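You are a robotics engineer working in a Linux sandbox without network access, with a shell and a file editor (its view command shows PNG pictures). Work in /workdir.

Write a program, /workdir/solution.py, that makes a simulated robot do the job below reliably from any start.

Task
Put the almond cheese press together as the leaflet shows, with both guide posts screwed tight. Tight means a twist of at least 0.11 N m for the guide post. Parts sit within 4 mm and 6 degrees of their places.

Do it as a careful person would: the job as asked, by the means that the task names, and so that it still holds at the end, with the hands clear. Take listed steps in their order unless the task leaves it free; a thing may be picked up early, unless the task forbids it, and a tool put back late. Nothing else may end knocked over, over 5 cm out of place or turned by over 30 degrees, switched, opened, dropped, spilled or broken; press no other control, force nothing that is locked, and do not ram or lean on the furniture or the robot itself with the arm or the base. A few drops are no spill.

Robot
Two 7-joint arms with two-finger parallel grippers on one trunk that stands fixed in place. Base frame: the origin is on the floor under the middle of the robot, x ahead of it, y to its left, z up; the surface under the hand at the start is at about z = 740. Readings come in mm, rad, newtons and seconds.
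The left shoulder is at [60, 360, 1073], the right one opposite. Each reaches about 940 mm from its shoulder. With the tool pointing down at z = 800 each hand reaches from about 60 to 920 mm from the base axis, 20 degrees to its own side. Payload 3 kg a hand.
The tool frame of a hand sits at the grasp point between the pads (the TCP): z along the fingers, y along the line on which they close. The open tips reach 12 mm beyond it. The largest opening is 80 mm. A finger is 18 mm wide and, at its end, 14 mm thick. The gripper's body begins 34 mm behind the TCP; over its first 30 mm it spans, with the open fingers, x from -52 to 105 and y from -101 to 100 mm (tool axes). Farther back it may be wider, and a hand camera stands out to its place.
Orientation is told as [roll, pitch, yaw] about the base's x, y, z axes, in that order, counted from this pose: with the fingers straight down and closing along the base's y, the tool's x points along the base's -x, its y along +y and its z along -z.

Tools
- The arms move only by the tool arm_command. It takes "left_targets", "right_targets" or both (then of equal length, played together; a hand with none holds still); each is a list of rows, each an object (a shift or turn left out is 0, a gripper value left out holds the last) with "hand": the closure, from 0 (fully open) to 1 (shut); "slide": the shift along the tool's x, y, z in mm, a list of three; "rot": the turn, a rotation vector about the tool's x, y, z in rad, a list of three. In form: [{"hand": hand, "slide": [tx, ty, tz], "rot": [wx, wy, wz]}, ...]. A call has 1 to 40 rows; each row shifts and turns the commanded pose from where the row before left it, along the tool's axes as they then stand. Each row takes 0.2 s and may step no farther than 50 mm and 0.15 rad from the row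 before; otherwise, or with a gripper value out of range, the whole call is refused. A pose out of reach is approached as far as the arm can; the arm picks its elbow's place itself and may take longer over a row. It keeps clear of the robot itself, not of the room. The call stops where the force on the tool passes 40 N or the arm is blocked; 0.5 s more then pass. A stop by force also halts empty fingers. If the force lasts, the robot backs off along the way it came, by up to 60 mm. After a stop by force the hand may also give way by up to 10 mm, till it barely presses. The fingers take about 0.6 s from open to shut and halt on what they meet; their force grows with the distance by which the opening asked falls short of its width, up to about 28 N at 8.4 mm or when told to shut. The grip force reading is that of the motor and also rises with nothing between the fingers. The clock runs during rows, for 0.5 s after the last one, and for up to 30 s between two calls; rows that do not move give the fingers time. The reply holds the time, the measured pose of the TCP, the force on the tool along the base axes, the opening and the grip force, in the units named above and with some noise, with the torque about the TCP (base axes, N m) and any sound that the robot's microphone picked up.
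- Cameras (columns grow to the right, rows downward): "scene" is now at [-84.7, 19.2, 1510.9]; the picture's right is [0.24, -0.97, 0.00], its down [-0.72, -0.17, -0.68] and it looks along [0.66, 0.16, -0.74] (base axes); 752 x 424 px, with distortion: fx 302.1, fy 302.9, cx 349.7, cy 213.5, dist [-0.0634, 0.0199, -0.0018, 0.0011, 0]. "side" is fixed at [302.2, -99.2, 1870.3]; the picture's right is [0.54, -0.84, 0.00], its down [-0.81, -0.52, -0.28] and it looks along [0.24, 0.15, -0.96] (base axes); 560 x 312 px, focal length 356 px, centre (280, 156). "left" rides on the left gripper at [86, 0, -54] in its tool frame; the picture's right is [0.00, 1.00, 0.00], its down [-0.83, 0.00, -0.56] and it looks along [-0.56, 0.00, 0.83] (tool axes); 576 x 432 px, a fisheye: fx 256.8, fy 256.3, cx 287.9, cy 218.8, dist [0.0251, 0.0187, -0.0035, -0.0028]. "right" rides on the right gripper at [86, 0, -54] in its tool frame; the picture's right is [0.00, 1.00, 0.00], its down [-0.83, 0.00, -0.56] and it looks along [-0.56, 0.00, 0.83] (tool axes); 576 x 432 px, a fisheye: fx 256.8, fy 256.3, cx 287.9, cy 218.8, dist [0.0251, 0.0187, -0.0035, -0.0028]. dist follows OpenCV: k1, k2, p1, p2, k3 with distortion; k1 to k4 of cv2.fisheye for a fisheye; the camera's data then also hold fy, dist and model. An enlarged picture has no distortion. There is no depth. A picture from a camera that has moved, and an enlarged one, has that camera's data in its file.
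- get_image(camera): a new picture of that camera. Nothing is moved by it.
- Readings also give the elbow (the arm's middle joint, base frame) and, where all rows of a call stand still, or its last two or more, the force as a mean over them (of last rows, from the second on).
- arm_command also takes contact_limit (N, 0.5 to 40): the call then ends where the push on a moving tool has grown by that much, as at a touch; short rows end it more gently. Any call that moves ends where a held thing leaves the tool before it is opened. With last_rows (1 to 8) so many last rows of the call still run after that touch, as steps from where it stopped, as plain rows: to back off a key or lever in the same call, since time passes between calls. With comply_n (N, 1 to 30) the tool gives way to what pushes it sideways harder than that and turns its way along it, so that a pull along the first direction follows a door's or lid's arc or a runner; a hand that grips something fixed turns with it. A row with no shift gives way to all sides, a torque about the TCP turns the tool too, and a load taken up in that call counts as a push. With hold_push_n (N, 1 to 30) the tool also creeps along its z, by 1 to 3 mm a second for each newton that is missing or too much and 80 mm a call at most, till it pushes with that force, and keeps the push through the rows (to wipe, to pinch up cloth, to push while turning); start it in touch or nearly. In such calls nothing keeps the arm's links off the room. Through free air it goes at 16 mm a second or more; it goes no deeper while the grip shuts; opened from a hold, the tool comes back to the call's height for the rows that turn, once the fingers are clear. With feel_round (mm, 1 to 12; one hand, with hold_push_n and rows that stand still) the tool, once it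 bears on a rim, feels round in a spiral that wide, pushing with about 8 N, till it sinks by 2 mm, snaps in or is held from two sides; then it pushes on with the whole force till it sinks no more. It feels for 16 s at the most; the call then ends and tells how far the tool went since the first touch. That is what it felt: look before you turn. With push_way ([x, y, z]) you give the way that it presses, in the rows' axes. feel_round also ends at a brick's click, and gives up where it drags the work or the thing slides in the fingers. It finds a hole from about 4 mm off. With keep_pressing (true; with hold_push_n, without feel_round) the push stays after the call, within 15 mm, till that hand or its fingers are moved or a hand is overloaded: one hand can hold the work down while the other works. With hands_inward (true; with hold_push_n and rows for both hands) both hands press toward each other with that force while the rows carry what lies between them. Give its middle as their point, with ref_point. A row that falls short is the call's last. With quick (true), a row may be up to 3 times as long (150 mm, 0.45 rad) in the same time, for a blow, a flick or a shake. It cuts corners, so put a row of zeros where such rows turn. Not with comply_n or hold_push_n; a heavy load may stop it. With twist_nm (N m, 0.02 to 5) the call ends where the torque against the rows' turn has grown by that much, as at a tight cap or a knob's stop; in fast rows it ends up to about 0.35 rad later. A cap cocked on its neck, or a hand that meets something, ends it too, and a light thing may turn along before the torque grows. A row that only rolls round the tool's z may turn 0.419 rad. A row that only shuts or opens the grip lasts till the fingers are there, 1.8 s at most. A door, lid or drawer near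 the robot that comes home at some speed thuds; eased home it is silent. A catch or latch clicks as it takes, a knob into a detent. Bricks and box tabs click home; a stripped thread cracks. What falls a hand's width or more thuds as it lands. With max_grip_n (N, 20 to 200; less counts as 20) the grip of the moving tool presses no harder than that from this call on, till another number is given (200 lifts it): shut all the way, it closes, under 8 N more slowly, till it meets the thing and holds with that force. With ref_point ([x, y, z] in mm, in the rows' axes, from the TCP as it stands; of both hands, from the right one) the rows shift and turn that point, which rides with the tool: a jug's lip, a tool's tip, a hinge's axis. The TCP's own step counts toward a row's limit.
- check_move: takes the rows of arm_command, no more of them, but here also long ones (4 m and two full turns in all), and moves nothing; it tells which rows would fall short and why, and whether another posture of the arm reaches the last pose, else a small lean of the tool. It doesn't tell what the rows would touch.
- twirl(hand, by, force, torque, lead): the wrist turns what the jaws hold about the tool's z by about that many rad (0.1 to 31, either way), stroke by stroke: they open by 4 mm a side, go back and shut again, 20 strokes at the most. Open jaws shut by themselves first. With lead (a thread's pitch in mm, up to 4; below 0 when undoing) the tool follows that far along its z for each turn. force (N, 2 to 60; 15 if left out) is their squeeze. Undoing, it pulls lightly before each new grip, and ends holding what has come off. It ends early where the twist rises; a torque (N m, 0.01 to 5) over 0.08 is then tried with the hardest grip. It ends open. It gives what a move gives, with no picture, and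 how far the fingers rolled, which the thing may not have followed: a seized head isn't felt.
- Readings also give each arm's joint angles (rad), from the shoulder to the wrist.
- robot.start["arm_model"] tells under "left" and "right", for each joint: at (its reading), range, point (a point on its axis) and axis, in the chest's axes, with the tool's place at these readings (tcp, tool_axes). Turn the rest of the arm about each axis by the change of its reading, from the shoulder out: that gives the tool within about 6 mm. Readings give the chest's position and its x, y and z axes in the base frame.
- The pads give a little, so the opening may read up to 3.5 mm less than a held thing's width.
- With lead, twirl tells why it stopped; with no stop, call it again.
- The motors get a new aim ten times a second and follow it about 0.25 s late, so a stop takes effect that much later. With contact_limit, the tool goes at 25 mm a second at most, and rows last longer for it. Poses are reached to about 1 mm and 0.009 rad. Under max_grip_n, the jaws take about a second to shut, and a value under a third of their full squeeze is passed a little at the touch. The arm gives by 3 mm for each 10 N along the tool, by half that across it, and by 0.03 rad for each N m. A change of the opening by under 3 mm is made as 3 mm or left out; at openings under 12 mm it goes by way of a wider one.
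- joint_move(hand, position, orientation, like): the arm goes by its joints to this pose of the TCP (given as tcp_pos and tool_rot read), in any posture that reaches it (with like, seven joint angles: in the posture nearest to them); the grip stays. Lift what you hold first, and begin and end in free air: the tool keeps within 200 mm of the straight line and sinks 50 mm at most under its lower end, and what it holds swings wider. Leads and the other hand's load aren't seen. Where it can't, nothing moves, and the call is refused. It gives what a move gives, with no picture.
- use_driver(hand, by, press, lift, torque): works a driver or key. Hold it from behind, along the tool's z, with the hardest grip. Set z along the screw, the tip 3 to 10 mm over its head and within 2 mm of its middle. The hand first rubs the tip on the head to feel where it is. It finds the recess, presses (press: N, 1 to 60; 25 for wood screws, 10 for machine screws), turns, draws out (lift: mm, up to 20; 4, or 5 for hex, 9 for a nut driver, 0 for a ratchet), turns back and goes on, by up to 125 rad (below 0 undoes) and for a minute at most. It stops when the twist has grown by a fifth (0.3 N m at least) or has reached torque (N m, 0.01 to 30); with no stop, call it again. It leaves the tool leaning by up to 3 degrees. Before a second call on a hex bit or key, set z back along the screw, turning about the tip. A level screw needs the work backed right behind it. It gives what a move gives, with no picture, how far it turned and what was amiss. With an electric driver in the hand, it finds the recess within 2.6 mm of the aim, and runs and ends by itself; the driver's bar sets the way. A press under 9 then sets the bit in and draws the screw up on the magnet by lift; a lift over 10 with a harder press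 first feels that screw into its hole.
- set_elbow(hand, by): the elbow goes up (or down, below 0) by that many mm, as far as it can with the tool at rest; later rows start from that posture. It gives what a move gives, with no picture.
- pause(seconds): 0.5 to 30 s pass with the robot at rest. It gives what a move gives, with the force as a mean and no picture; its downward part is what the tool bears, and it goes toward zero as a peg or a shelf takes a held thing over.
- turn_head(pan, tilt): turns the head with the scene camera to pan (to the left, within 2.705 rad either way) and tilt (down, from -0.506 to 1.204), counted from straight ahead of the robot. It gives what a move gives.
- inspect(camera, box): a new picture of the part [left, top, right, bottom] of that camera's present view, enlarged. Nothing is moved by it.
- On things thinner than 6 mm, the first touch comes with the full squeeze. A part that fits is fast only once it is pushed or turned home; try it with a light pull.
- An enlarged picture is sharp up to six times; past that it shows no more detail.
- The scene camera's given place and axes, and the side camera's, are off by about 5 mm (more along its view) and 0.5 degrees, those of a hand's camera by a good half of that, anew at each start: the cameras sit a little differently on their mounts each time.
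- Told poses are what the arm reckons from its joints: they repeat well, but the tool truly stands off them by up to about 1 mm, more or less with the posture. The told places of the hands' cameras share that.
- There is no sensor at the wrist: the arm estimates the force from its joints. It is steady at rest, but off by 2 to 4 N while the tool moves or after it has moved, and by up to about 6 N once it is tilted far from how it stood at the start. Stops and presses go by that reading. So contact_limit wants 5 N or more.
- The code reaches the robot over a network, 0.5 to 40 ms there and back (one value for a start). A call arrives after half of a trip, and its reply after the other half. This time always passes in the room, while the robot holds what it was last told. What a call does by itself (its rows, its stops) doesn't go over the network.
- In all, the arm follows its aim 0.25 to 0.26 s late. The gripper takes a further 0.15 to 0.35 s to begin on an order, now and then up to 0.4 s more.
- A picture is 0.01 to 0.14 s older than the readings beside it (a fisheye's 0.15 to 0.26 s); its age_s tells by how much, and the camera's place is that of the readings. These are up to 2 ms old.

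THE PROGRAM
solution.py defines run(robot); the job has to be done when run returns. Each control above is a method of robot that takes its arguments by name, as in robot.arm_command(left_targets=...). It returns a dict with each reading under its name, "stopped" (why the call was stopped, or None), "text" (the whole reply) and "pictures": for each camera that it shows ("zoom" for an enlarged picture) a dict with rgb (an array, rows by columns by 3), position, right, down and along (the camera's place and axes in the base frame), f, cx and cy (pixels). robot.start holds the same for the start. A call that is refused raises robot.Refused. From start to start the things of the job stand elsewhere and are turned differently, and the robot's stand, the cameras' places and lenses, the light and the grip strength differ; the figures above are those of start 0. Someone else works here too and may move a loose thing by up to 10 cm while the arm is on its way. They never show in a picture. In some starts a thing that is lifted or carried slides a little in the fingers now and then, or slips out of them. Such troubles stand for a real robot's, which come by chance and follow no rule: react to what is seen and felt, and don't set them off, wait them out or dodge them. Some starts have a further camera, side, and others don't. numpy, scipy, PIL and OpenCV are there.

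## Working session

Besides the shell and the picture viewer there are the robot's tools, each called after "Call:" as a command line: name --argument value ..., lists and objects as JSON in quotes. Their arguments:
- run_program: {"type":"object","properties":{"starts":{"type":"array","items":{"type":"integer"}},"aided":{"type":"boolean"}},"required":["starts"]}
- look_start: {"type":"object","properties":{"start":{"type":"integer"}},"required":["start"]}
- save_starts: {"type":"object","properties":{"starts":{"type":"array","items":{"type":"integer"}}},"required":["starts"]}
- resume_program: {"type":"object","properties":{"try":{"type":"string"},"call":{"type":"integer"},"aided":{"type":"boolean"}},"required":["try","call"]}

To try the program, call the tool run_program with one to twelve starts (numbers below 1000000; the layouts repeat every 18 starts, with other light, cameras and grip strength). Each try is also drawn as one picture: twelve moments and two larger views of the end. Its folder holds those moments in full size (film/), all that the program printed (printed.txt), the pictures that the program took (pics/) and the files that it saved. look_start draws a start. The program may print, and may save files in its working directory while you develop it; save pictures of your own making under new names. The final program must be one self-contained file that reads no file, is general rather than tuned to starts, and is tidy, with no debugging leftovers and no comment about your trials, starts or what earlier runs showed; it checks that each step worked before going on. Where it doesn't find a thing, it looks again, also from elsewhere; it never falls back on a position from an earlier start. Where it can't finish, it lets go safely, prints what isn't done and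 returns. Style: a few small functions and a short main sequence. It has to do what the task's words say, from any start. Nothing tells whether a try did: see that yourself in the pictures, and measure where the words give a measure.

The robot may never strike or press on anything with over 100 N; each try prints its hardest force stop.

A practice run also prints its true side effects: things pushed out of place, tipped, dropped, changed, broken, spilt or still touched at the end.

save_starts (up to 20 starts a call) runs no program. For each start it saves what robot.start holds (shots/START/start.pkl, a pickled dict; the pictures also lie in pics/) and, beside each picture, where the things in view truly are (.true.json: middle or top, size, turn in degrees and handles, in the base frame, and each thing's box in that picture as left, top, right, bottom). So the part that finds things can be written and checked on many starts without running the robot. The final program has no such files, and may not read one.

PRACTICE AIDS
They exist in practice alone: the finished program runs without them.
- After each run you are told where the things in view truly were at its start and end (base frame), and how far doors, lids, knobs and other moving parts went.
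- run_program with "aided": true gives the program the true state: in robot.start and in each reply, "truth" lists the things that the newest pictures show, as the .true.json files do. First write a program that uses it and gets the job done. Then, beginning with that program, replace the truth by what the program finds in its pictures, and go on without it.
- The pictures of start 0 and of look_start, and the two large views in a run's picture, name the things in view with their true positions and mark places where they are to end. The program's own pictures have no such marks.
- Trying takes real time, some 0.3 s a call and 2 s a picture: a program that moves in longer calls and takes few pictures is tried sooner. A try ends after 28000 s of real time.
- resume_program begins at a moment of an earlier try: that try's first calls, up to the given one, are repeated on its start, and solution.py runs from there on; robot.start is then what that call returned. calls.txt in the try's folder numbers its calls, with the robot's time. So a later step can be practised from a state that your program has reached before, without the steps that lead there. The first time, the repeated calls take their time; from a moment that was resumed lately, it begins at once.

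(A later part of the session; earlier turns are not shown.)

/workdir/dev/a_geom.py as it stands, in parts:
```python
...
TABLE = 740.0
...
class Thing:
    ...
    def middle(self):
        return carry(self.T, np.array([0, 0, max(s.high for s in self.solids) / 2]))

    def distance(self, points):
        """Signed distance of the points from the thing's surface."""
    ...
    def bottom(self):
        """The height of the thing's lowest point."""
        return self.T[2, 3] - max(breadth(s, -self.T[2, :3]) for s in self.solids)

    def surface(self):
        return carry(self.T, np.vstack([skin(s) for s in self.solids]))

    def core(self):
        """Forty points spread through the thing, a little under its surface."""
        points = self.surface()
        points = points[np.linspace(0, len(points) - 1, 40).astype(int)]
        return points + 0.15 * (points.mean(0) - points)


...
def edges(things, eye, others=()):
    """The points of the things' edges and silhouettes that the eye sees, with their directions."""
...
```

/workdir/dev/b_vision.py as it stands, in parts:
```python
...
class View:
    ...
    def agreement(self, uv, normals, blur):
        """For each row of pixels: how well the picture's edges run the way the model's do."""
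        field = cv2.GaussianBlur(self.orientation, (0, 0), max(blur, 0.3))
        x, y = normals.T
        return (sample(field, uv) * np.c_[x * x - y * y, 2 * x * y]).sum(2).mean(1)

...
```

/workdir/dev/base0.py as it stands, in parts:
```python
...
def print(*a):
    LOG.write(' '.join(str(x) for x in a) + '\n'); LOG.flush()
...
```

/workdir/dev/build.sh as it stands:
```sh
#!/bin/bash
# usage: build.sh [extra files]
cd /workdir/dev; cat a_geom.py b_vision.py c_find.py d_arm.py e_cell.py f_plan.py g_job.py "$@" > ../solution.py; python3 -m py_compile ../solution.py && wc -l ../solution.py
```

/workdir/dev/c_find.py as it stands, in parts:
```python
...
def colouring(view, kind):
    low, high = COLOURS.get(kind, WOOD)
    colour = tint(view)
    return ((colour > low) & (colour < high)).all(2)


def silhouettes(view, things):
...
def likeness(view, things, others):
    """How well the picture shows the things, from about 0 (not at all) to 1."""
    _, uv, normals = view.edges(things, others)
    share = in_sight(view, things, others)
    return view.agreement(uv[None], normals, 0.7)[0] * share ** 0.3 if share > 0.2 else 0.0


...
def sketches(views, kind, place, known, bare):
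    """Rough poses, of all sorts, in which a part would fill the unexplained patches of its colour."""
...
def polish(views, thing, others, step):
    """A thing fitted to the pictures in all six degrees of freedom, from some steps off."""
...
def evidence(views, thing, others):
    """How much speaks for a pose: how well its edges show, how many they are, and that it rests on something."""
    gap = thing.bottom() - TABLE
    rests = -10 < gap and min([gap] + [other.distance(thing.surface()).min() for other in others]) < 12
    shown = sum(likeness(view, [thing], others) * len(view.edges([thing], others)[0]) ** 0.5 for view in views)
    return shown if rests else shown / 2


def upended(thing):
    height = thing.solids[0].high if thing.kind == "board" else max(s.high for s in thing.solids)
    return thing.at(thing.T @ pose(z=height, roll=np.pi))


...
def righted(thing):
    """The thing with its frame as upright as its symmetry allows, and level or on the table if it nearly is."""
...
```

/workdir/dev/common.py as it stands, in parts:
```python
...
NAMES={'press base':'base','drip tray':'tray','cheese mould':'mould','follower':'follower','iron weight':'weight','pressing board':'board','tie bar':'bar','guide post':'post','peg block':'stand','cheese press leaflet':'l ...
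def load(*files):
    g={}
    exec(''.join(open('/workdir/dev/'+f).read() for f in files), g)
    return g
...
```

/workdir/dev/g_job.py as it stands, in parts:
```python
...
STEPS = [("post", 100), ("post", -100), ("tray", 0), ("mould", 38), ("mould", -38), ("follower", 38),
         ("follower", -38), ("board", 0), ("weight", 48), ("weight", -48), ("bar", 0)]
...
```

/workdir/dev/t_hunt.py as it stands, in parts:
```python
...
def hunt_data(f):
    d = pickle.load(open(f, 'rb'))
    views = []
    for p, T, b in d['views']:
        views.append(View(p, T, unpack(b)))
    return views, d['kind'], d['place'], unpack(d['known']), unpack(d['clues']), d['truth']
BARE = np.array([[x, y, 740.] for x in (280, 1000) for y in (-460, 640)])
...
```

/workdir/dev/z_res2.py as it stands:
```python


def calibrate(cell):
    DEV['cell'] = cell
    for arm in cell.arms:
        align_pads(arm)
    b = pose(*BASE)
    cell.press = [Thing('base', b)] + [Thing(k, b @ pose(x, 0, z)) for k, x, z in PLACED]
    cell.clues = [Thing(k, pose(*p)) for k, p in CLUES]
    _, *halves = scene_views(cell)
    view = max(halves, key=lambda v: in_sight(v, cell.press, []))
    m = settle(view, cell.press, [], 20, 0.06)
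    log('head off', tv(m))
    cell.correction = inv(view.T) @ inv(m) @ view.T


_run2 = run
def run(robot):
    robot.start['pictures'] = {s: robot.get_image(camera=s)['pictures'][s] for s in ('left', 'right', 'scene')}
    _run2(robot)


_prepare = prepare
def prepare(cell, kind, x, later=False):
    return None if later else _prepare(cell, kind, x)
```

View /tmp/m241b.png

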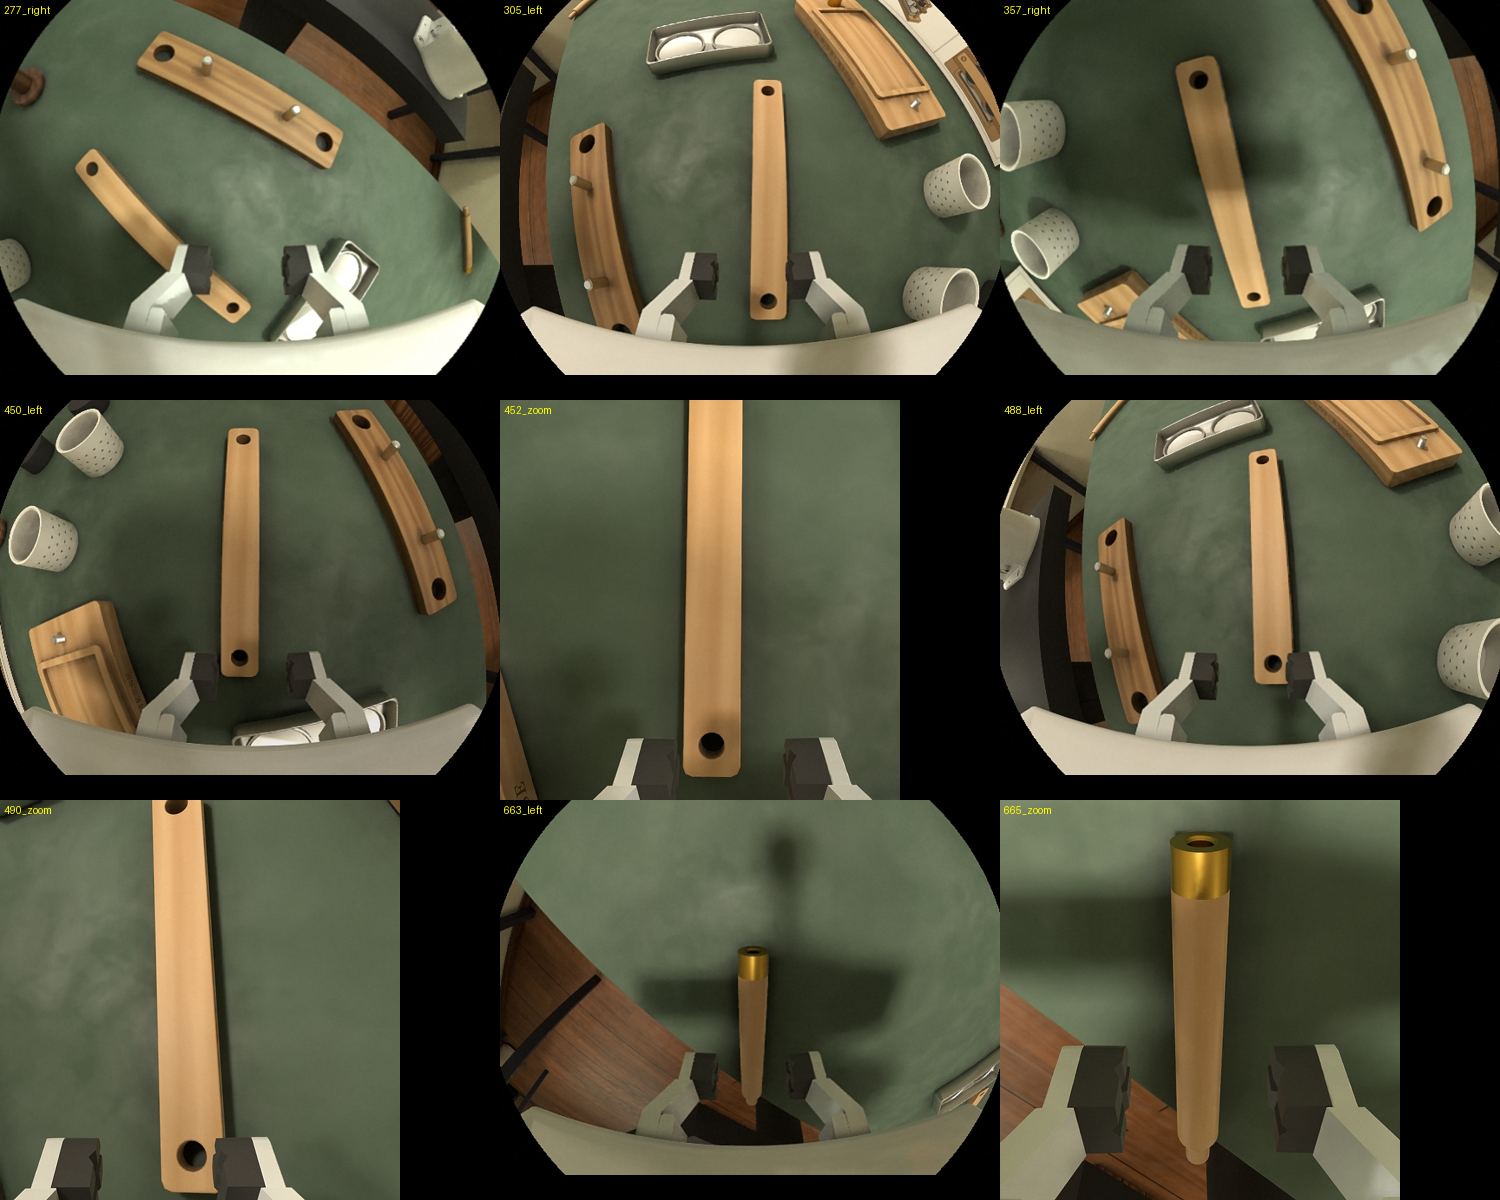

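```bash
cd /workdir/dev; cat t_loc.py; ls /workdir/runs/*/hunt*.pkl | wc -l; ls /workdir/runs/*/hunt*.pkl | awk -F/ '{print $4}' | uniq -c | tr '\n' ' '; grep -n "get_image" ../runs/039_start241/calls.txt | sed -n 8,20p; sed -n 150,165p ../runs/039_start241/calls.txt; du -sh /workdir/runs; df -h /workdir | tail -1
```

```text
from t_hunt import *
import glob
for f in sys.argv[1:]:
    views, kind, place, known, clues, truth = hunt_data(f)
    t0 = time.time(); a = locate(views, kind, place, known, BARE, clues)
    if not a: print(f, kind, None, [(q['centre'], q['tilt']) for q in truth if NAMES.get(q['name']) == kind]); continue
    q = min((q for q in truth if NAMES.get(q['name']) == kind), key=lambda q: norm(a.middle - q['centre']))
    print(f[8:], kind, '%.0fs' % (time.time() - t0), 'tilt %.0f true %d' % (np.degrees(lean(a.T)), q['tilt']), 'err', (a.middle - q['centre']).round(1), 'like %.2f' % np.mean([likeness(v, [a], known) for v in views]), flush=True)
120
      1 012_start13       1 013_start10       1 013_start11       1 013_start13       1 013_start15       2 014_start100       1 014_start101      29 014_start102       8 014_start104       4 014_start105       1 014_start106       2 014_start107       8 014_start110       2 014_start111       1 019_start103       1 019_start105       2 019_start107       1 019_start109       1 019_start110       2 019_start112       4 019_start113       4 019_start115       2 020_start115       2 020_start117       2 020_start121       1 020_start122       1 020_start123       1 021_start117       1 022_start100       1 022_start103       1 022_start104       1 022_start106       1 022_start107       1 023_start100       4 024_start100       1 033_start216       1 034_start216       1 035_start125       1 035_start126       1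 035_start127       1 035_start129       2 035_start131       1 035_start216       2 037_start230      12 038_start230 103:103 179.7 s get_image
124:124 199.6 s get_image
138:138 422.4 s get_image
144:144 427.5 s get_image
152:152 434.5 s get_image
167:167 453.4 s get_image
248:248 608.3 s get_image
251:251 615.0 s get_image
275:275 663.5 s get_image
279:279 670.8 s get_image
325:325 767.5 s get_image
328:328 773.8 s get_image
415:415 934.4 s get_image
150 433.8 s arm_command
151 434.5 s arm_command
152 434.5 s get_image
153 435.3 s arm_command
154 435.3 s inspect
155 436.1 s arm_command
156 440.6 s arm_command
157 441.8 s arm_command
158 443.1 s arm_command
159 443.8 s arm_command
160 443.8 s inspect
161 445.6 s arm_command
162 446.3 s arm_command
163 447.6 s arm_command
164 448.5 s arm_command
165 452.3 s arm_command
8.5G	/workdir/runs
/dev/vda        252G   10G   72G  13% /
```

```bash
cd /workdir/dev; cat t_hunt.py | head -30; cat > z_cfg.py <<'E'

BASE = (765, 174, 740, np.radians(89))
PLACED = [('post', 100, 26)]
CLUES = [('post', (772, 366, 754))]
STEPS[:] = STEPS[1:2]
E
./build.sh z_dev.py z_res2.py z_cfg.py
```

```text
import sys, pickle
from common import *
exec(''.join(open('/workdir/dev/' + f).read() for f in 'a_geom.py b_vision.py c_find.py d_arm.py e_cell.py f_plan.py g_job.py'.split()))
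def unpack(ts): return [Thing(k, T, [Prism(*s) for s in ss]) for k, T, ss in ts]
def hunt_data(f):
    d = pickle.load(open(f, 'rb'))
    views = []
    for p, T, b in d['views']:
        views.append(View(p, T, unpack(b)))
    return views, d['kind'], d['place'], unpack(d['known']), unpack(d['clues']), d['truth']
BARE = np.array([[x, y, 740.] for x in (280, 1000) for y in (-460, 640)])
def crop(views, part, name, draw=True, size=300):
    ims = []
    for v in views:
        uv = v.pixels(part.surface()); c = (uv.min(0) + uv.max(0)) / 2; r = (uv.max(0) - uv.min(0)).max() * 0.7
        M = np.array([[size / 2 / r, 0, size / 2 - c[0] * size / 2 / r], [0, size / 2 / r, size / 2 - c[1] * size / 2 / r]])
        im = cv2.warpAffine(v.pic['rgb'], M, (size, size), flags=cv2.INTER_CUBIC)
        if draw:
            for u in v.edges([part])[1]: cv2.circle(im, tuple(int(x) for x in M @ [*u, 1]), 1, (255, 0, 255), -1)
        ims.append(im)
    cv2.imwrite(name, np.hstack(ims)[..., ::-1])
    return np.hstack(ims)
if __name__ == '__main__':
    views, kind, place, known, clues, truth = hunt_data(sys.argv[1])
    part = locate(views, kind, place, known, BARE, clues)
    print(part.T, [q for q in truth if kind in q['name']])
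    cv2.imwrite('/tmp/h.png', np.vstack([crop(views, part, '/tmp/h.png', False), crop(views, part, '/tmp/h.png')])[..., ::-1])
    import resource; print('peak MB', resource.getrusage(resource.RUSAGE_SELF).ru_maxrss / 1024)
1694 ../solution.py
```

Call:
resume_program --try "039_start241" --call 166 --aided true

```text
start 241: the program ran to its end; ended at 1437 s after 457 calls; force stops 0; side effects: none; picture: runs/040_start241/film.png
truly, at the start (base frame, mm): press base middle [766.0, 173.0, 759.0], turned -90.0 degrees; drip tray middle [567.0, 251.0, 752.0], turned -9.0 degrees; cheese mould middle [767.0, -30.0, 767.0], turned -98.0 degrees; follower middle [910.0, -115.0, 777.0], turned -2.0 degrees; iron weight middle [807.0, -197.0, 755.0], turned -34.0 degrees; cheese mould middle [693.0, -120.0, 767.0], turned -21.0 degrees; follower middle [498.0, -196.0, 777.0], turned 104.0 degrees; iron weight middle [707.0, -233.0, 755.0], turned -1.0 degrees; pressing board middle [875.0, 188.0, 761.0], turned -91.0 degrees; tie bar middle [572.0, 43.0, 748.0], turned 70.0 degrees; guide post middle [785.0, 429.0, 838.0], turned -101.0 degrees; guide post middle [772.0, 366.0, 838.0], turned -101.0 degrees; peg block middle [778.0, 398.0, 754.0], turned -101.0 degrees; carrying knob middle [733.0, 580.0, 792.0], turned -90.0 degrees; cheese press leaflet middle [1017.0, 170.0, 873.0], turned -91.0 degrees
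truly, at the end (base frame, mm): press base middle [762.0, 172.0, 759.0], turned -92.0 degrees; drip tray middle [567.0, 250.0, 752.0], turned -10.0 degrees; cheese mould middle [767.0, -30.0, 767.0], turned -98.0 degrees; follower middle [910.0, -115.0, 777.0], turned -2.0 degrees; iron weight middle [807.0, -197.0, 755.0], turned -34.0 degrees; cheese mould middle [693.0, -120.0, 767.0], turned -21.0 degrees; follower middle [498.0, -196.0, 777.0], turned 104.0 degrees; iron weight middle [707.0, -233.0, 755.0], turned -1.0 degrees; pressing board middle [400.0, 50.0, 761.0], turned 90.0 degrees; tie bar middle [572.0, 43.0, 748.0], turned 70.0 degrees; guide post middle [758.0, 72.0, 851.0], turned 103.0 degrees; guide post middle [766.0, 272.0, 851.0], turned -74.0 degrees; teal stick lid middle [650.0, 680.0, 804.0], turned 0.0 degrees
Setback: the fingers did not close on the post.
Setback: the post is not where it was.
Setback: the post is not seen in its place.
The press is together.
real 894 s cpu 286 s
```

```bash
cd /workdir/runs/040_start241; grep -n "LOCATE\|TROUBLE" log.txt | cut -c1-300; grep -n -B8 "not seen in its place" log.txt | cut -c1-260 | head -40; ls *.pkl
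```

```text
33:    LOCATE hunt007 post [772. 366.] 11s None [([364.0, 592.0, 750.0], 90, [736.0, 764.0]), ([766.0, 274.0, 851.0], 0, [766.0, 935.0])]
46:    LOCATE hunt008 post [750 240] 12s None [([364.0, 592.0, 750.0], 90, [736.0, 764.0]), ([766.0, 274.0, 851.0], 0, [766.0, 935.0])]
59:    LOCATE hunt009 post [750 500] 12s None [([364.0, 592.0, 750.0], 90, [736.0, 764.0]), ([766.0, 274.0, 851.0], 0, [766.0, 935.0])]
73:    LOCATE hunt010 post [450 240] 13s ('post(599.0 158.5 769.1 | 1.270 1.542 -3.142)', 'mid', array([573.99,  77.83, 766.67]), 'tilt 92', array([0.62, 0.45, 0.62, 0.57, 0.54, 0.28])) [([364.0, 592.0, 750.0], 90, [736.0, 764.0]), ([766.0, 274.0, 851.0], 0, [766.0, 935.0])]
101:      !! TROUBLE the fingers did not close on the post
102:    !! TROUBLE the fingers did not close on the post
103:  !! TROUBLE the fingers did not close on the post
130:    LOCATE hunt016 post [589.68 169.16] 14s None [([364.0, 592.0, 750.0], 90, [736.0, 764.0]), ([766.0, 274.0, 851.0], 0, [766.0, 935.0])]
144:    LOCATE hunt017 post [450 240] 13s ('post(533.0 30.6 791.2 | -2.208 1.296 3.142)', 'mid', array([581.42,  96.  , 768.19]), 'tilt 106', array([0.52, 0.28, 0.41, 0.43, 0.55, 0.29])) [([364.0, 592.0, 750.0], 90, [736.0, 764.0]), ([766.0, 274.0, 851.0], 0, [766.0, 935.0])]
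167:        !! TROUBLE the post is not where it was
168:      !! TROUBLE the post is not where it was
169:    !! TROUBLE the post is not where it was
170:  !! TROUBLE the post is not where it was
193:    LOCATE hunt022 post [533.03  30.64] 15s None [([364.0, 592.0, 750.0], 90, [736.0, 764.0]), ([766.0, 274.0, 851.0], 0, [766.0, 935.0])]
208:    LOCATE hunt023 post [450 -20] 14s None [([364.0, 592.0, 750.0], 90, [736.0, 764.0]), ([766.0, 274.0, 851.0], 0, [766.0, 935.0])]
221:    LOCATE hunt024 post [750 -20] 14s None [([364.0, 592.0, 750.0], 90, [736.0, 764.0]), ([766.0, 274.0, 851.0], 0, [766.0, 935.0])]
237:    LOCATE hunt025 post [450 240] 13s None [([364.0, 592.0, 750.0], 90, [736.0, 764.0]), ([766.0, 274.0, 851.0], 0, [766.0, 935.0])]
250:    LOCATE hunt026 post [750 240] 13s None [([364.0, 592.0, 750.0], 90, [736.0, 764.0]), ([766.0, 274.0, 851.0], 0, [766.0, 935.0])]
265:    LOCATE hunt027 post [ 450 -280] 13s None [([364.0, 592.0, 750.0], 90, [736.0, 764.0]), ([766.0, 274.0, 851.0], 0, [766.0, 935.0])]
278:    LOCATE hunt028 post [ 750 -280] 13s None [([364.0, 592.0, 750.0], 90, [736.0, 764.0]), ([766.0, 274.0, 851.0], 0, [766.0, 935.0])]
294:    LOCATE hunt029 post [450 500] 12s ('post(418.7 656.4 750.6 | 0.865 1.567 -3.142)', 'mid', array([363.86, 592.08, 750.25]), 'tilt 90', array([0.81, 0.82, 0.81, 0.8 , 0.77, 0.64])) [([364.0, 592.0, 750.0], 90, [736.0, 764.0]), ([766.0, 274.0, 851.0], 0, [766.0, 935.0])]
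469:      !! TROUBLE the post is not seen in its place
470:    !! TROUBLE the post is not seen in its place
471:  !! TROUBLE the post is not seen in its place
497:    LOCATE hunt062 post [758.65  73.86] 11s ('post(758.3 72.4 766.2 | 1.002 0.000 0.000)', 'mid', array([758.25,  72.39, 850.73]), 'tilt 0', array([0.64, 0.65, 0.62, 0.65, 0.57, 0.65])) [([758.0, 72.0, 851.0], 0, [766.0, 935.0]), ([766.0, 272.0, 851.0], 0, [766.0, 935.0])]
461-    > release left
462-      #403 t1342 arm_c l 1  [758.7, 73.0, 910.7] [0.005, 0.005, 3.086] F [0.9, -1.2, -0.7] w 34.2 q [0.1 0.9 0.5] 
463-      #404 t1343 arm_c l 2  [758.6, 72.6, 971.2] [0.005, 0.005, 3.086] F [0.6, -0.7, 0.2] w 34.2 q [0.1 0.8 0.5] 
464-    #406 get_image {'camera': 'left'} pic 123
465-    fit57 base(762.4 173.8 740.5 | 1.533 0.000 0.000) d [-0.19 0.15 0.48 | 0.0000 0.0000 0.0034] q 0.75 like 0.70 TRUE [762.0, 172.0] z[740.0, 779.0] yaw -92.0 tilt 0 err [0.41 1.79]
466-    > check_seat  left post(758.6 73.9 766.0 | 1.533 0.000 0.000) (758.6 73.9 766.0 | 1.533 0.000 0.000)
467-      #408 inspect {'camera': 'left', 'box': [245, 118, 327, 293]} pic 124
468-      fit58 post(763.2 74.0 768.3 | 1.534 -0.009 -0.013) d [1.82 1.43 -3.70 | -0.0126 -0.0086 0.0009] q 0.73 like 0.49 TRUE [758.0, 72.0] z[766.0, 935.0] yaw 100.0 tilt 0 err [5.23 2.01]
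469:      !! TROUBLE the post is not seen in its place
470:    !! TROUBLE the post is not seen in its place
471:  !! TROUBLE the post is not seen in its place
hunt007.pkl
hunt008.pkl
hunt009.pkl
hunt010.pkl
hunt016.pkl
hunt017.pkl
hunt022.pkl
hunt023.pkl
hunt024.pkl
hunt025.pkl
hunt026.pkl
hunt027.pkl
hunt028.pkl
hunt029.pkl
hunt062.pkl
```

```bash
cd /workdir/dev; cat > t_loc3.py <<'E'
from t_hunt import *
import glob
def best_of(views, kind, place, known, bare, clues):
    known = [t for t in known if t.distance(np.r_[place, TABLE][None]) < 350]
    things = sketches(views, kind, place, known, bare) + clues
    for step, keep in ((5, 7), (3, 2), (1.5, 1)):
        things = sorted((polish(views, t, known, step) for t in things), key=lambda t: -evidence(views, t, known))
        things = things[:keep] + [upended(t) for t in things[:keep]]
    return things[0]
fs = sorted(glob.glob('/workdir/runs/*/hunt*.pkl'))[int(sys.argv[1])::2]
out = {}
for f in fs:
    try:
        views, kind, place, known, clues, truth = hunt_data(f)
        out[f] = best_of(views, kind, place, known, BARE, clues).T
    except Exception as e:
        print(f, repr(e), flush=True)
    pickle.dump(out, open('/tmp/best%s.pkl' % sys.argv[1], 'wb'))
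E
for s in 0 1; do OMP_NUM_THREADS=1 OPENBLAS_NUM_THREADS=1 python3 t_loc3.py $s > /tmp/l3_$s.txt 2>&1 & done; wait; cat /tmp/l3_*.txt
```

```text
Still running in the background as job /tmp/bash_jobs.1000/2950e2e393c2 (pid 11907).
```

```bash
cd /workdir/dev; cat /tmp/l3_*.txt; cat > t_loc4.py <<'E'
from t_hunt import *
B = {**pickle.load(open('/tmp/best0.pkl', 'rb')), **pickle.load(open('/tmp/best1.pkl', 'rb'))}
rows = []
for f, T in sorted(B.items()):
    views, kind, place, known, clues, truth = hunt_data(f)
    known = [t for t in known if t.distance(np.r_[place, TABLE][None]) < 350]
    a = Thing(kind, T)
    like = np.mean([likeness(v, [a], known) for v in views])
    qs = [q for q in truth if NAMES.get(q['name']) == kind]
    err = min([norm(a.middle - q['centre']) for q in qs] or [999])
    out = col = tot = 0; gain = 0; own = 0
    for v in views:
        m, k, c = silhouettes(v, [a]) > 0, silhouettes(v, known) > 0, colouring(v, kind)
        tot += m.sum(); out += (m & ~k).sum(); col += (m & ~k & c).sum()
        def S(things, others):
            if not things: return 0
            _, uv, n = v.edges(things, others)
            return v.agreement(uv[None], n, 0.7)[0] * len(uv) if len(uv) else 0
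        own += S([a], known)
        gain += S(known + [a], []) - S(known, [])
    gap = min([a.bottom() - TABLE] + [o.distance(a.surface()).min() for o in known])
    rows.append((err > 12, kind, like, '%s %-8s like %.2f err %3.0f out %.2f col %.2f gain/own %.2f gap %.0f bottom %.0f' % (f[14:-4], kind, like, err, out / max(1, tot), col / max(1, out), gain / max(own, 1e-6), gap, a.bottom() - TABLE)))
for r in sorted(rows):
    if r[2] > 0.25 or not r[0]: print(r[3])
E
OMP_NUM_THREADS=1 python3 t_loc4.py
```

```text
035_start131/hunt153 bar      like 0.92 err   1 out 1.00 col 0.94 gain/own 1.00 gap -1 bottom -1
019_start113/hunt180 bar      like 0.92 err   1 out 1.00 col 0.93 gain/own 1.00 gap -0 bottom -0
019_start115/hunt175 bar      like 0.92 err   0 out 1.00 col 0.93 gain/own 1.00 gap -1 bottom -1
035_start131/hunt143 bar      like 0.94 err   1 out 1.00 col 0.92 gain/own 1.00 gap -2 bottom -2
014_start100/hunt144 board    like 0.75 err   3 out 1.00 col 0.78 gain/own 1.00 gap 0 bottom 0
019_start110/hunt026 board    like 0.83 err   1 out 0.98 col 0.89 gain/own 0.93 gap -1 bottom -1
014_start111/hunt024 board    like 0.84 err   2 out 0.99 col 0.89 gain/own 1.02 gap -1 bottom -1
014_start102/hunt198 board    like 0.84 err   1 out 1.00 col 0.91 gain/own 1.00 gap -1 bottom -1
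014_start102/hunt278 board    like 0.84 err   1 out 1.00 col 0.92 gain/own 1.00 gap -1 bottom -1
014_start102/hunt221 board    like 0.84 err   1 out 1.00 col 0.92 gain/own 1.00 gap -1 bottom -1
014_start102/hunt171 board    like 0.84 err   1 out 1.00 col 0.91 gain/own 1.00 gap -1 bottom -1
014_start102/hunt247 board    like 0.84 err   1 out 1.00 col 0.92 gain/own 1.00 gap -1 bottom -1
014_start102/hunt164 board    like 0.84 err   1 out 1.00 col 0.92 gain/own 1.00 gap -1 bottom -1
014_start102/hunt236 board    like 0.84 err   1 out 1.00 col 0.92 gain/own 1.00 gap -1 bottom -1
014_start102/hunt175 board    like 0.84 err   1 out 1.00 col 0.92 gain/own 1.00 gap -1 bottom -1
014_start102/hunt213 board    like 0.84 err   1 out 1.00 col 0.92 gain/own 1.00 gap -1 bottom -1
014_start102/hunt217 board    like 0.84 err   1 out 1.00 col 0.92 gain/own 1.00 gap -1 bottom -1
014_start102/hunt270 board    like 0.84 err   1 out 1.00 col 0.92 gain/own 1.00 gap -1 bottom -1
014_start102/hunt152 board    like 0.84 err   1 out 1.00 col 0.92 gain/own 1.00 gap -1 bottom -1
014_start102/hunt179 board    like 0.85 err   1 out 1.00 col 0.92 gain/own 1.00 gap -1 bottom -1
019_start112/hunt029 board    like 0.85 err   1 out 1.00 col 0.89 gain/own 1.01 gap -1 bottom -1
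014_start102/hunt183 board    like 0.85 err   1 out 1.00 col 0.92 gain/own 1.00 gap -1 bottom -1
014_start102/hunt209 board    like 0.85 err   1 out 1.00 col 0.91 gain/own 1.00 gap -1 bottom -1
014_start102/hunt202 board    like 0.85 err   1 out 1.00 col 0.91 gain/own 1.00 gap -1 bottom -1
014_start102/hunt160 board    like 0.85 err   1 out 1.00 col 0.92 gain/own 1.00 gap -1 bottom -1
014_start102/hunt148 board    like 0.85 err   1 out 1.00 col 0.92 gain/own 1.00 gap -1 bottom -1
014_start102/hunt266 board    like 0.85 err   1 out 1.00 col 0.91 gain/own 1.00 gap -1 bottom -1
014_start102/hunt190 board    like 0.85 err   1 out 1.00 col 0.92 gain/own 1.00 gap -1 bottom -1
014_start102/hunt274 board    like 0.85 err   1 out 1.00 col 0.91 gain/own 1.00 gap -1 bottom -1
014_start102/hunt240 board    like 0.85 err   1 out 1.00 col 0.91 gain/own 1.00 gap -1 bottom -1
014_start102/hunt228 board    like 0.85 err   1 out 1.00 col 0.92 gain/own 1.00 gap -1 bottom -1
014_start102/hunt255 board    like 0.85 err   1 out 1.00 col 0.92 gain/own 1.00 gap -1 bottom -1
014_start104/hunt024 board    like 0.85 err   2 out 0.99 col 0.91 gain/own 1.01 gap -1 bottom -1
014_start102/hunt156 board    like 0.85 err   1 out 1.00 col 0.92 gain/own 1.00 gap -1 bottom -1
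014_start102/hunt194 board    like 0.85 err   1 out 1.00 col 0.91 gain/own 1.00 gap -1 bottom -1
014_start102/hunt259 board    like 0.85 err   1 out 1.00 col 0.92 gain/own 1.00 gap -1 bottom -1
014_start102/hunt251 board    like 0.85 err   1 out 1.00 col 0.92 gain/own 1.00 gap -1 bottom -1
014_start102/hunt232 board    like 0.85 err   1 out 1.00 col 0.92 gain/own 1.00 gap -1 bottom -1
014_start100/hunt140 board    like 0.87 err   1 out 1.00 col 0.89 gain/own 1.00 gap -0 bottom -0
035_start125/hunt107 board    like 0.88 err   1 out 1.00 col 0.90 gain/own 1.00 gap -2 bottom -2
014_start107/hunt197 board    like 0.89 err   2 out 1.00 col 0.88 gain/own 1.00 gap -1 bottom -1
013_start11/hunt027 board    like 0.89 err   2 out 1.00 col 0.85 gain/own 1.00 gap -1 bottom -1
020_start122/hunt105 follower like 0.55 err   1 out 0.60 col 0.94 gain/own 0.95 gap -0 bottom -0
020_start115/hunt105 follower like 0.67 err   2 out 0.98 col 0.95 gain/own 1.01 gap -2 bottom -2
019_start113/hunt117 follower like 0.67 err   1 out 1.00 col 0.89 gain/own 1.00 gap -0 bottom -0
014_start104/hunt155 follower like 0.68 err   2 out 1.00 col 0.93 gain/own 1.00 gap -1 bottom -1
014_start104/hunt173 follower like 0.68 err   2 out 1.00 col 0.93 gain/own 1.00 gap -2 bottom -2
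014_start104/hunt167 follower like 0.68 err   2 out 1.00 col 0.93 gain/own 1.00 gap -1 bottom -1
019_start113/hunt118 follower like 0.69 err   2 out 1.00 col 0.85 gain/own 1.00 gap -0 bottom -0
014_start104/hunt143 follower like 0.69 err   1 out 1.00 col 0.92 gain/own 1.00 gap -2 bottom -2
014_start104/hunt149 follower like 0.69 err   1 out 1.00 col 0.93 gain/own 1.00 gap -1 bottom -1
014_start104/hunt137 follower like 0.69 err   2 out 1.00 col 0.93 gain/own 1.00 gap -2 bottom -2
014_start104/hunt161 follower like 0.69 err   1 out 1.00 col 0.93 gain/own 1.00 gap -1 bottom -1
014_start106/hunt139 follower like 0.71 err   1 out 1.00 col 0.86 gain/own 1.00 gap 0 bottom 0
019_start103/hunt111 follower like 0.72 err   1 out 0.94 col 0.91 gain/own 0.99 gap 1 bottom 1
019_start107/hunt100 follower like 0.74 err   0 out 1.00 col 0.92 gain/own 0.99 gap 1 bottom 1
020_start123/hunt099 follower like 0.75 err   1 out 1.00 col 0.93 gain/own 1.00 gap 1 bottom 1
019_start109/hunt107 follower like 0.77 err   1 out 1.00 col 0.91 gain/own 1.00 gap 1 bottom 1
020_start117/hunt230 follower like 0.77 err   0 out 1.00 col 0.90 gain/own 0.99 gap 1 bottom 1
014_start105/hunt215 follower like 0.78 err   1 out 1.00 col 0.91 gain/own 1.00 gap 1 bottom 1
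035_start216/hunt099 follower like 0.78 err   1 out 1.00 col 0.90 gain/own 1.00 gap -0 bottom -0
019_start105/hunt089 follower like 0.79 err   1 out 1.00 col 0.93 gain/own 1.00 gap 1 bottom 1
020_start117/hunt082 mould    like 0.68 err   1 out 0.86 col 0.98 gain/own 0.98 gap -1 bottom -1
021_start117/hunt004 mould    like 0.68 err   1 out 0.87 col 0.99 gain/own 0.96 gap -1 bottom -1
014_start105/hunt104 mould    like 0.69 err   2 out 0.09 col 0.95 gain/own 0.79 gap -12 bottom 30
014_start107/hunt104 mould    like 0.69 err   3 out 0.11 col 0.97 gain/own 0.81 gap -12 bottom 31
014_start105/hunt122 mould    like 0.69 err   2 out 0.09 col 0.97 gain/own 0.79 gap -10 bottom 30
014_start101/hunt119 mould    like 0.70 err   2 out 0.09 col 0.99 gain/own 0.88 gap -10 bottom 30
014_start111/hunt135 mould    like 0.71 err   2 out 0.06 col 0.95 gain/own 0.82 gap -11 bottom 30
014_start105/hunt146 mould    like 0.82 err   2 out 0.93 col 0.99 gain/own 0.99 gap -1 bottom -1
019_start112/hunt089 mould    like 0.86 err   3 out 0.99 col 0.99 gain/own 0.99 gap 1 bottom 1
019_start107/hunt074 mould    like 0.86 err   1 out 1.00 col 0.96 gain/own 1.00 gap 0 bottom 0
035_start126/hunt081 mould    like 0.86 err   2 out 1.00 col 0.98 gain/own 1.00 gap 0 bottom 0
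020_start121/hunt076 mould    like 0.87 err   1 out 1.00 col 0.97 gain/own 1.00 gap -0 bottom -0
035_start129/hunt080 mould    like 0.87 err   2 out 1.00 col 0.97 gain/own 1.00 gap 0 bottom 0
019_start113/hunt089 mould    like 0.87 err   2 out 1.00 col 0.96 gain/own 1.00 gap 0 bottom 0
013_start13/hunt037 post     like 0.59 err   1 out 0.51 col 0.83 gain/own 0.86 gap -1 bottom -1
022_start103/hunt039 post     like 0.61 err   3 out 0.48 col 0.78 gain/own 0.90 gap -1 bottom -1
022_start107/hunt041 post     like 0.63 err   2 out 0.44 col 0.91 gain/own 0.96 gap -3 bottom 31
019_start115/hunt057 post     like 0.64 err   1 out 0.48 col 0.91 gain/own 0.93 gap -3 bottom 31
040_start241/hunt062 post     like 0.64 err   1 out 0.46 col 0.93 gain/own 0.96 gap -0 bottom 26
022_start106/hunt039 post     like 0.65 err   2 out 0.42 col 0.90 gain/own 0.93 gap -4 bottom 31
013_start15/hunt037 post     like 0.65 err   1 out 0.16 col 0.90 gain/own 0.94 gap -2 bottom 26
024_start100/hunt008 post     like 0.66 err   1 out 0.87 col 0.96 gain/own 0.98 gap 0 bottom 0
023_start100/hunt004 post     like 0.73 err   2 out 0.96 col 0.89 gain/own 1.01 gap -0 bottom -0
024_start100/hunt040 post     like 0.73 err   1 out 0.79 col 0.92 gain/own 0.88 gap -0 bottom -0
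024_start100/hunt004 post     like 0.75 err   1 out 0.97 col 0.91 gain/own 1.00 gap 0 bottom 0
012_start13/hunt040 post     like 0.76 err   1 out 0.99 col 0.94 gain/own 1.00 gap -0 bottom -0
022_start100/hunt039 post     like 0.76 err   2 out 0.96 col 0.91 gain/own 1.00 gap 1 bottom 1
013_start10/hunt037 post     like 0.77 err   2 out 0.97 col 0.96 gain/own 1.00 gap -1 bottom 0
040_start241/hunt029 post     like 0.77 err   0 out 1.00 col 0.93 gain/own 1.00 gap -0 bottom -0
024_start100/hunt044 post     like 0.77 err   1 out 0.92 col 0.93 gain/own 0.91 gap -1 bottom -1
022_start104/hunt039 post     like 0.78 err   1 out 1.00 col 0.94 gain/own 0.99 gap -0 bottom -0
020_start115/hunt070 tray     like 0.62 err   2 out 1.00 col 0.89 gain/own 1.00 gap -3 bottom -3
019_start115/hunt069 tray     like 0.64 err   3 out 1.00 col 0.89 gain/own 1.00 gap -5 bottom -5
014_start110/hunt071 tray     like 0.64 err   2 out 1.00 col 0.87 gain/own 1.00 gap -3 bottom -3
014_start110/hunt102 tray     like 0.65 err   2 out 1.00 col 0.88 gain/own 1.00 gap -2 bottom -2
014_start110/hunt098 tray     like 0.65 err   2 out 1.00 col 0.88 gain/own 1.00 gap -3 bottom -3
014_start110/hunt079 tray     like 0.65 err   2 out 1.00 col 0.88 gain/own 1.00 gap -3 bottom -3
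014_start110/hunt087 tray     like 0.65 err   2 out 1.00 col 0.88 gain/own 1.00 gap -3 bottom -3
014_start110/hunt075 tray     like 0.66 err   2 out 1.00 col 0.88 gain/own 1.00 gap -2 bottom -2
014_start110/hunt094 tray     like 0.66 err   2 out 1.00 col 0.88 gain/own 1.00 gap -3 bottom -3
014_start110/hunt083 tray     like 0.66 err   2 out 1.00 col 0.88 gain/own 1.00 gap -3 bottom -3
035_start127/hunt065 tray     like 0.66 err   2 out 1.00 col 0.90 gain/own 1.00 gap -3 bottom -3
038_start230/hunt007 weight   like 0.61 err   4 out 1.00 col 0.96 gain/own 1.00 gap -4 bottom -4
037_start230/hunt007 weight   like 0.62 err   4 out 1.00 col 0.96 gain/own 1.00 gap -4 bottom -4
034_start216/hunt007 weight   like 0.63 err   3 out 0.88 col 0.89 gain/own 0.99 gap -4 bottom -4
033_start216/hunt007 weight   like 0.64 err   3 out 0.88 col 0.89 gain/own 0.99 gap -3 bottom -3
038_start230/hunt093 weight   like 0.66 err   3 out 1.00 col 0.95 gain/own 1.00 gap -3 bottom -3
038_start230/hunt070 weight   like 0.71 err   3 out 1.00 col 0.94 gain/own 1.00 gap -3 bottom -3
038_start230/hunt034 weight   like 0.71 err   2 out 1.00 col 0.90 gain/own 1.00 gap -2 bottom -2
038_start230/hunt011 weight   like 0.72 err   3 out 1.00 col 0.94 gain/own 1.00 gap -4 bottom -4
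037_start230/hunt011 weight   like 0.72 err   3 out 1.00 col 0.95 gain/own 1.00 gap -3 bottom -3
038_start230/hunt046 weight   like 0.73 err   3 out 1.00 col 0.91 gain/own 1.00 gap -4 bottom -4
038_start230/hunt038 weight   like 0.74 err   3 out 1.00 col 0.95 gain/own 1.00 gap -4 bottom -4
038_start230/hunt109 weight   like 0.74 err   4 out 1.00 col 0.94 gain/own 1.00 gap -4 bottom -4
038_start230/hunt058 weight   like 0.74 err   3 out 1.00 col 0.94 gain/own 1.00 gap -4 bottom -4
038_start230/hunt097 weight   like 0.75 err   4 out 1.00 col 0.86 gain/own 1.00 gap -4 bottom -4
038_start230/hunt023 weight   like 0.76 err   2 out 1.00 col 0.85 gain/own 1.00 gap -2 bottom -2
020_start121/hunt138 weight   like 0.76 err   1 out 1.00 col 0.93 gain/own 1.00 gap -1 bottom -1
019_start115/hunt156 weight   like 0.77 err   0 out 1.00 col 0.93 gain/own 1.00 gap -1 bottom -1
038_start230/hunt082 weight   like 0.78 err   1 out 1.00 col 0.85 gain/own 1.00 gap -2 bottom -2
040_start241/hunt026 post     like 0.29 err 133 out 0.00 col 0.00 gain/own 0.34 gap -2 bottom 25
040_start241/hunt024 post     like 0.29 err 169 out 0.09 col 0.07 gain/own -1.16 gap -12 bottom 7
040_start241/hunt028 post     like 0.30 err 727 out 1.00 col 0.83 gain/own 1.00 gap -8 bottom -8
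040_start241/hunt027 post     like 0.30 err 804 out 1.00 col 0.83 gain/own 1.00 gap -8 bottom -8
040_start241/hunt025 post     like 0.31 err 446 out 1.00 col 0.89 gain/own 1.00 gap -10 bottom -10
040_start241/hunt023 post     like 0.31 err 275 out 0.16 col 0.00 gain/own -0.12 gap -8 bottom -1
040_start241/hunt017 post     like 0.32 err 387 out 1.00 col 0.80 gain/own 1.00 gap -7 bottom -7
040_start241/hunt010 post     like 0.32 err 453 out 1.00 col 0.84 gain/own 1.00 gap -6 bottom -6
```

```bash
cd /workdir/dev; cat > t_loc5.py <<'E'
from t_hunt import *
B = {**pickle.load(open('/tmp/best0.pkl', 'rb')), **pickle.load(open('/tmp/best1.pkl', 'rb'))}
def S(v, things, others):
    if not things: return 0
    _, uv, n = v.edges(things, others)
    return v.agreement(uv[None], n, 0.7)[0] * len(uv) if len(uv) else 0
def best_of(views, kind, place, known, bare, clues):
    things = sketches(views, kind, place, known, bare) + clues
    for step, keep in ((5, 7), (3, 2), (1.5, 1)):
        things = sorted((polish(views, t, known, step) for t in things), key=lambda t: -evidence(views, t, known))
        things = things[:keep] + [upended(t) for t in things[:keep]]
    return things[0]
fs = [f for f in sorted(B) if '040_' in f and f[-7:-4] not in ('029', '062')]
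jobs = [(f, 'post', False) for f in fs]
seen = set()
for f in sorted(B):
    run = f.split('/')[3]
    if run not in seen and '040_' not in f and '038_' not in f:
        seen.add(run); k = len(seen)
        jobs += [(f, 'post', True), (f, ['bar', 'follower', 'board', 'mould', 'weight', 'tray'][k % 6], True)]
out = {}
for f, kind, add in jobs[int(sys.argv[1])::2]:
    views, k0, place, known, clues, truth = hunt_data(f)
    bare = pickle.load(open(f, 'rb')).get('bare', np.array([[x, y, 740.] for x in (320, 1000) for y in (-400, 640)]))
    if add: known = known + [righted(Thing(k0, B[f]))]; clues = []
    known = [t for t in known if t.distance(np.r_[place, TABLE][None]) < 350]
    a = best_of(views, kind, place, known, bare, clues)
    like = np.mean([likeness(v, [a], known) for v in views])
    own = sum(S(v, [a], known) for v in views); gain = sum(S(v, known + [a], []) - S(v, known, []) for v in views)
    near = min(known, key=lambda t: t.distance(a.core()).mean()).kind if known else ''
    out[f, kind] = a.T
    print('%.2f %s %-8s gain/own %.2f near %s mid %s' % (like, f[14:-4], kind, gain / max(own, 1e-6), near, a.middle.round()), flush=True)
    pickle.dump(out, open('/tmp/false%s.pkl' % sys.argv[1], 'wb'))
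E
for s in 0 1; do OMP_NUM_THREADS=1 OPENBLAS_NUM_THREADS=1 python3 t_loc5.py $s > /tmp/l5_$s.txt 2>&1 & done; wait; cat /tmp/l5_*.txt | wc -l; sort -r /tmp/l5_*.txt | head -40
```

```text
Still running in the background as job /tmp/bash_jobs.1000/d054d826896b (pid 12207).
```

```bash
cat /tmp/bash_jobs.1000/d054d826896b/stdout
```

```text
101
0.72 014_start100/hunt140 bar      gain/own -0.14 near board mid [349.  30. 762.]
0.62 014_start100/hunt140 post     gain/own 0.21 near bar mid [436. 240. 825.]
0.58 013_start11/hunt027 post     gain/own 1.00 near board mid [ 340. -311.  847.]
0.53 013_start11/hunt027 mould    gain/own 1.00 near follower mid [372.  81. 912.]
0.52 040_start241/hunt010 post     gain/own 0.04 near bar mid [574.  78. 767.]
0.50 035_start131/hunt143 bar      gain/own -0.08 near base mid [569.  17. 784.]
0.48 013_start15/hunt037 post     gain/own 0.58 near bar mid [503. 175. 746.]
0.46 012_start13/hunt040 post     gain/own 0.16 near base mid [738. 274. 763.]
0.44 037_start230/hunt007 board    gain/own -0.01 near base mid [661. 170. 759.]
0.42 035_start125/hunt107 board    gain/own -0.34 near board mid [ 428. -168.  773.]
0.41 040_start241/hunt017 post     gain/own 0.01 near bar mid [581.  96. 766.]
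0.41 035_start131/hunt143 post     gain/own -0.56 near tray mid [595.  24. 790.]
0.41 020_start122/hunt105 board    gain/own 0.61 near board mid [ 446. -198.  763.]
0.39 035_start127/hunt065 post     gain/own 0.16 near bar mid [463. 208. 759.]
0.39 020_start117/hunt082 bar      gain/own 0.05 near board mid [ 489. -152.  766.]
0.38 020_start121/hunt076 post     gain/own 0.60 near bar mid [519. 128. 763.]
0.38 019_start115/hunt057 post     gain/own 0.44 near bar mid [579.  50. 766.]
0.37 022_start103/hunt039 bar      gain/own 0.34 near base mid [658. 165. 753.]
0.37 020_start115/hunt070 post     gain/own 0.14 near bar mid [577.  76. 766.]
0.37 014_start102/hunt148 post     gain/own 0.12 near bar mid [442. 235. 761.]
0.36 035_start127/hunt065 weight   gain/own -0.87 near bar mid [433. 249. 762.]
0.36 014_start107/hunt104 post     gain/own -0.79 near tray mid [611. 156. 787.]
0.35 035_start125/hunt107 post     gain/own 0.27 near board mid [ 446. -196.  761.]
0.35 019_start105/hunt089 post     gain/own 0.41 near board mid [366. -71. 754.]
0.35 014_start110/hunt071 post     gain/own -0.44 near base mid [623. 141. 784.]
0.34 014_start111/hunt024 post     gain/own -1.26 near base mid [714.   4. 773.]
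0.34 014_start106/hunt139 post     gain/own -1.03 near base mid [676. 146. 791.]
0.33 040_start241/hunt007 post     gain/own 0.24 near base mid [796. 189. 769.]
0.33 019_start113/hunt089 post     gain/own -0.65 near base mid [576. -33. 787.]
0.33 019_start112/hunt029 post     gain/own -1.01 near base mid [711. 178. 787.]
0.33 014_start105/hunt104 weight   gain/own 0.21 near weight mid [815. -76. 753.]
0.32 014_start107/hunt104 bar      gain/own -0.64 near base mid [600. 160. 780.]
0.32 014_start102/hunt148 board    gain/own -0.57 near board mid [465.  16. 765.]
0.31 040_start241/hunt023 post     gain/own 0.21 near board mid [406.   9. 772.]
0.31 020_start117/hunt082 post     gain/own 0.35 near board mid [ 495. -131.  764.]
0.31 019_start107/hunt074 post     gain/own -0.18 near bar mid [418. 144. 767.]
0.31 014_start111/hunt024 board    gain/own -1.09 near base mid [688.  58. 778.]
0.31 014_start105/hunt104 post     gain/own 0.32 near bar mid [491. 156. 765.]
0.30 033_start216/hunt007 post     gain/own 1.02 near leaflet mid [876.  42. 803.]
0.30 022_start106/hunt039 post     gain/own -0.73 near base mid [615. 240. 777.]
```

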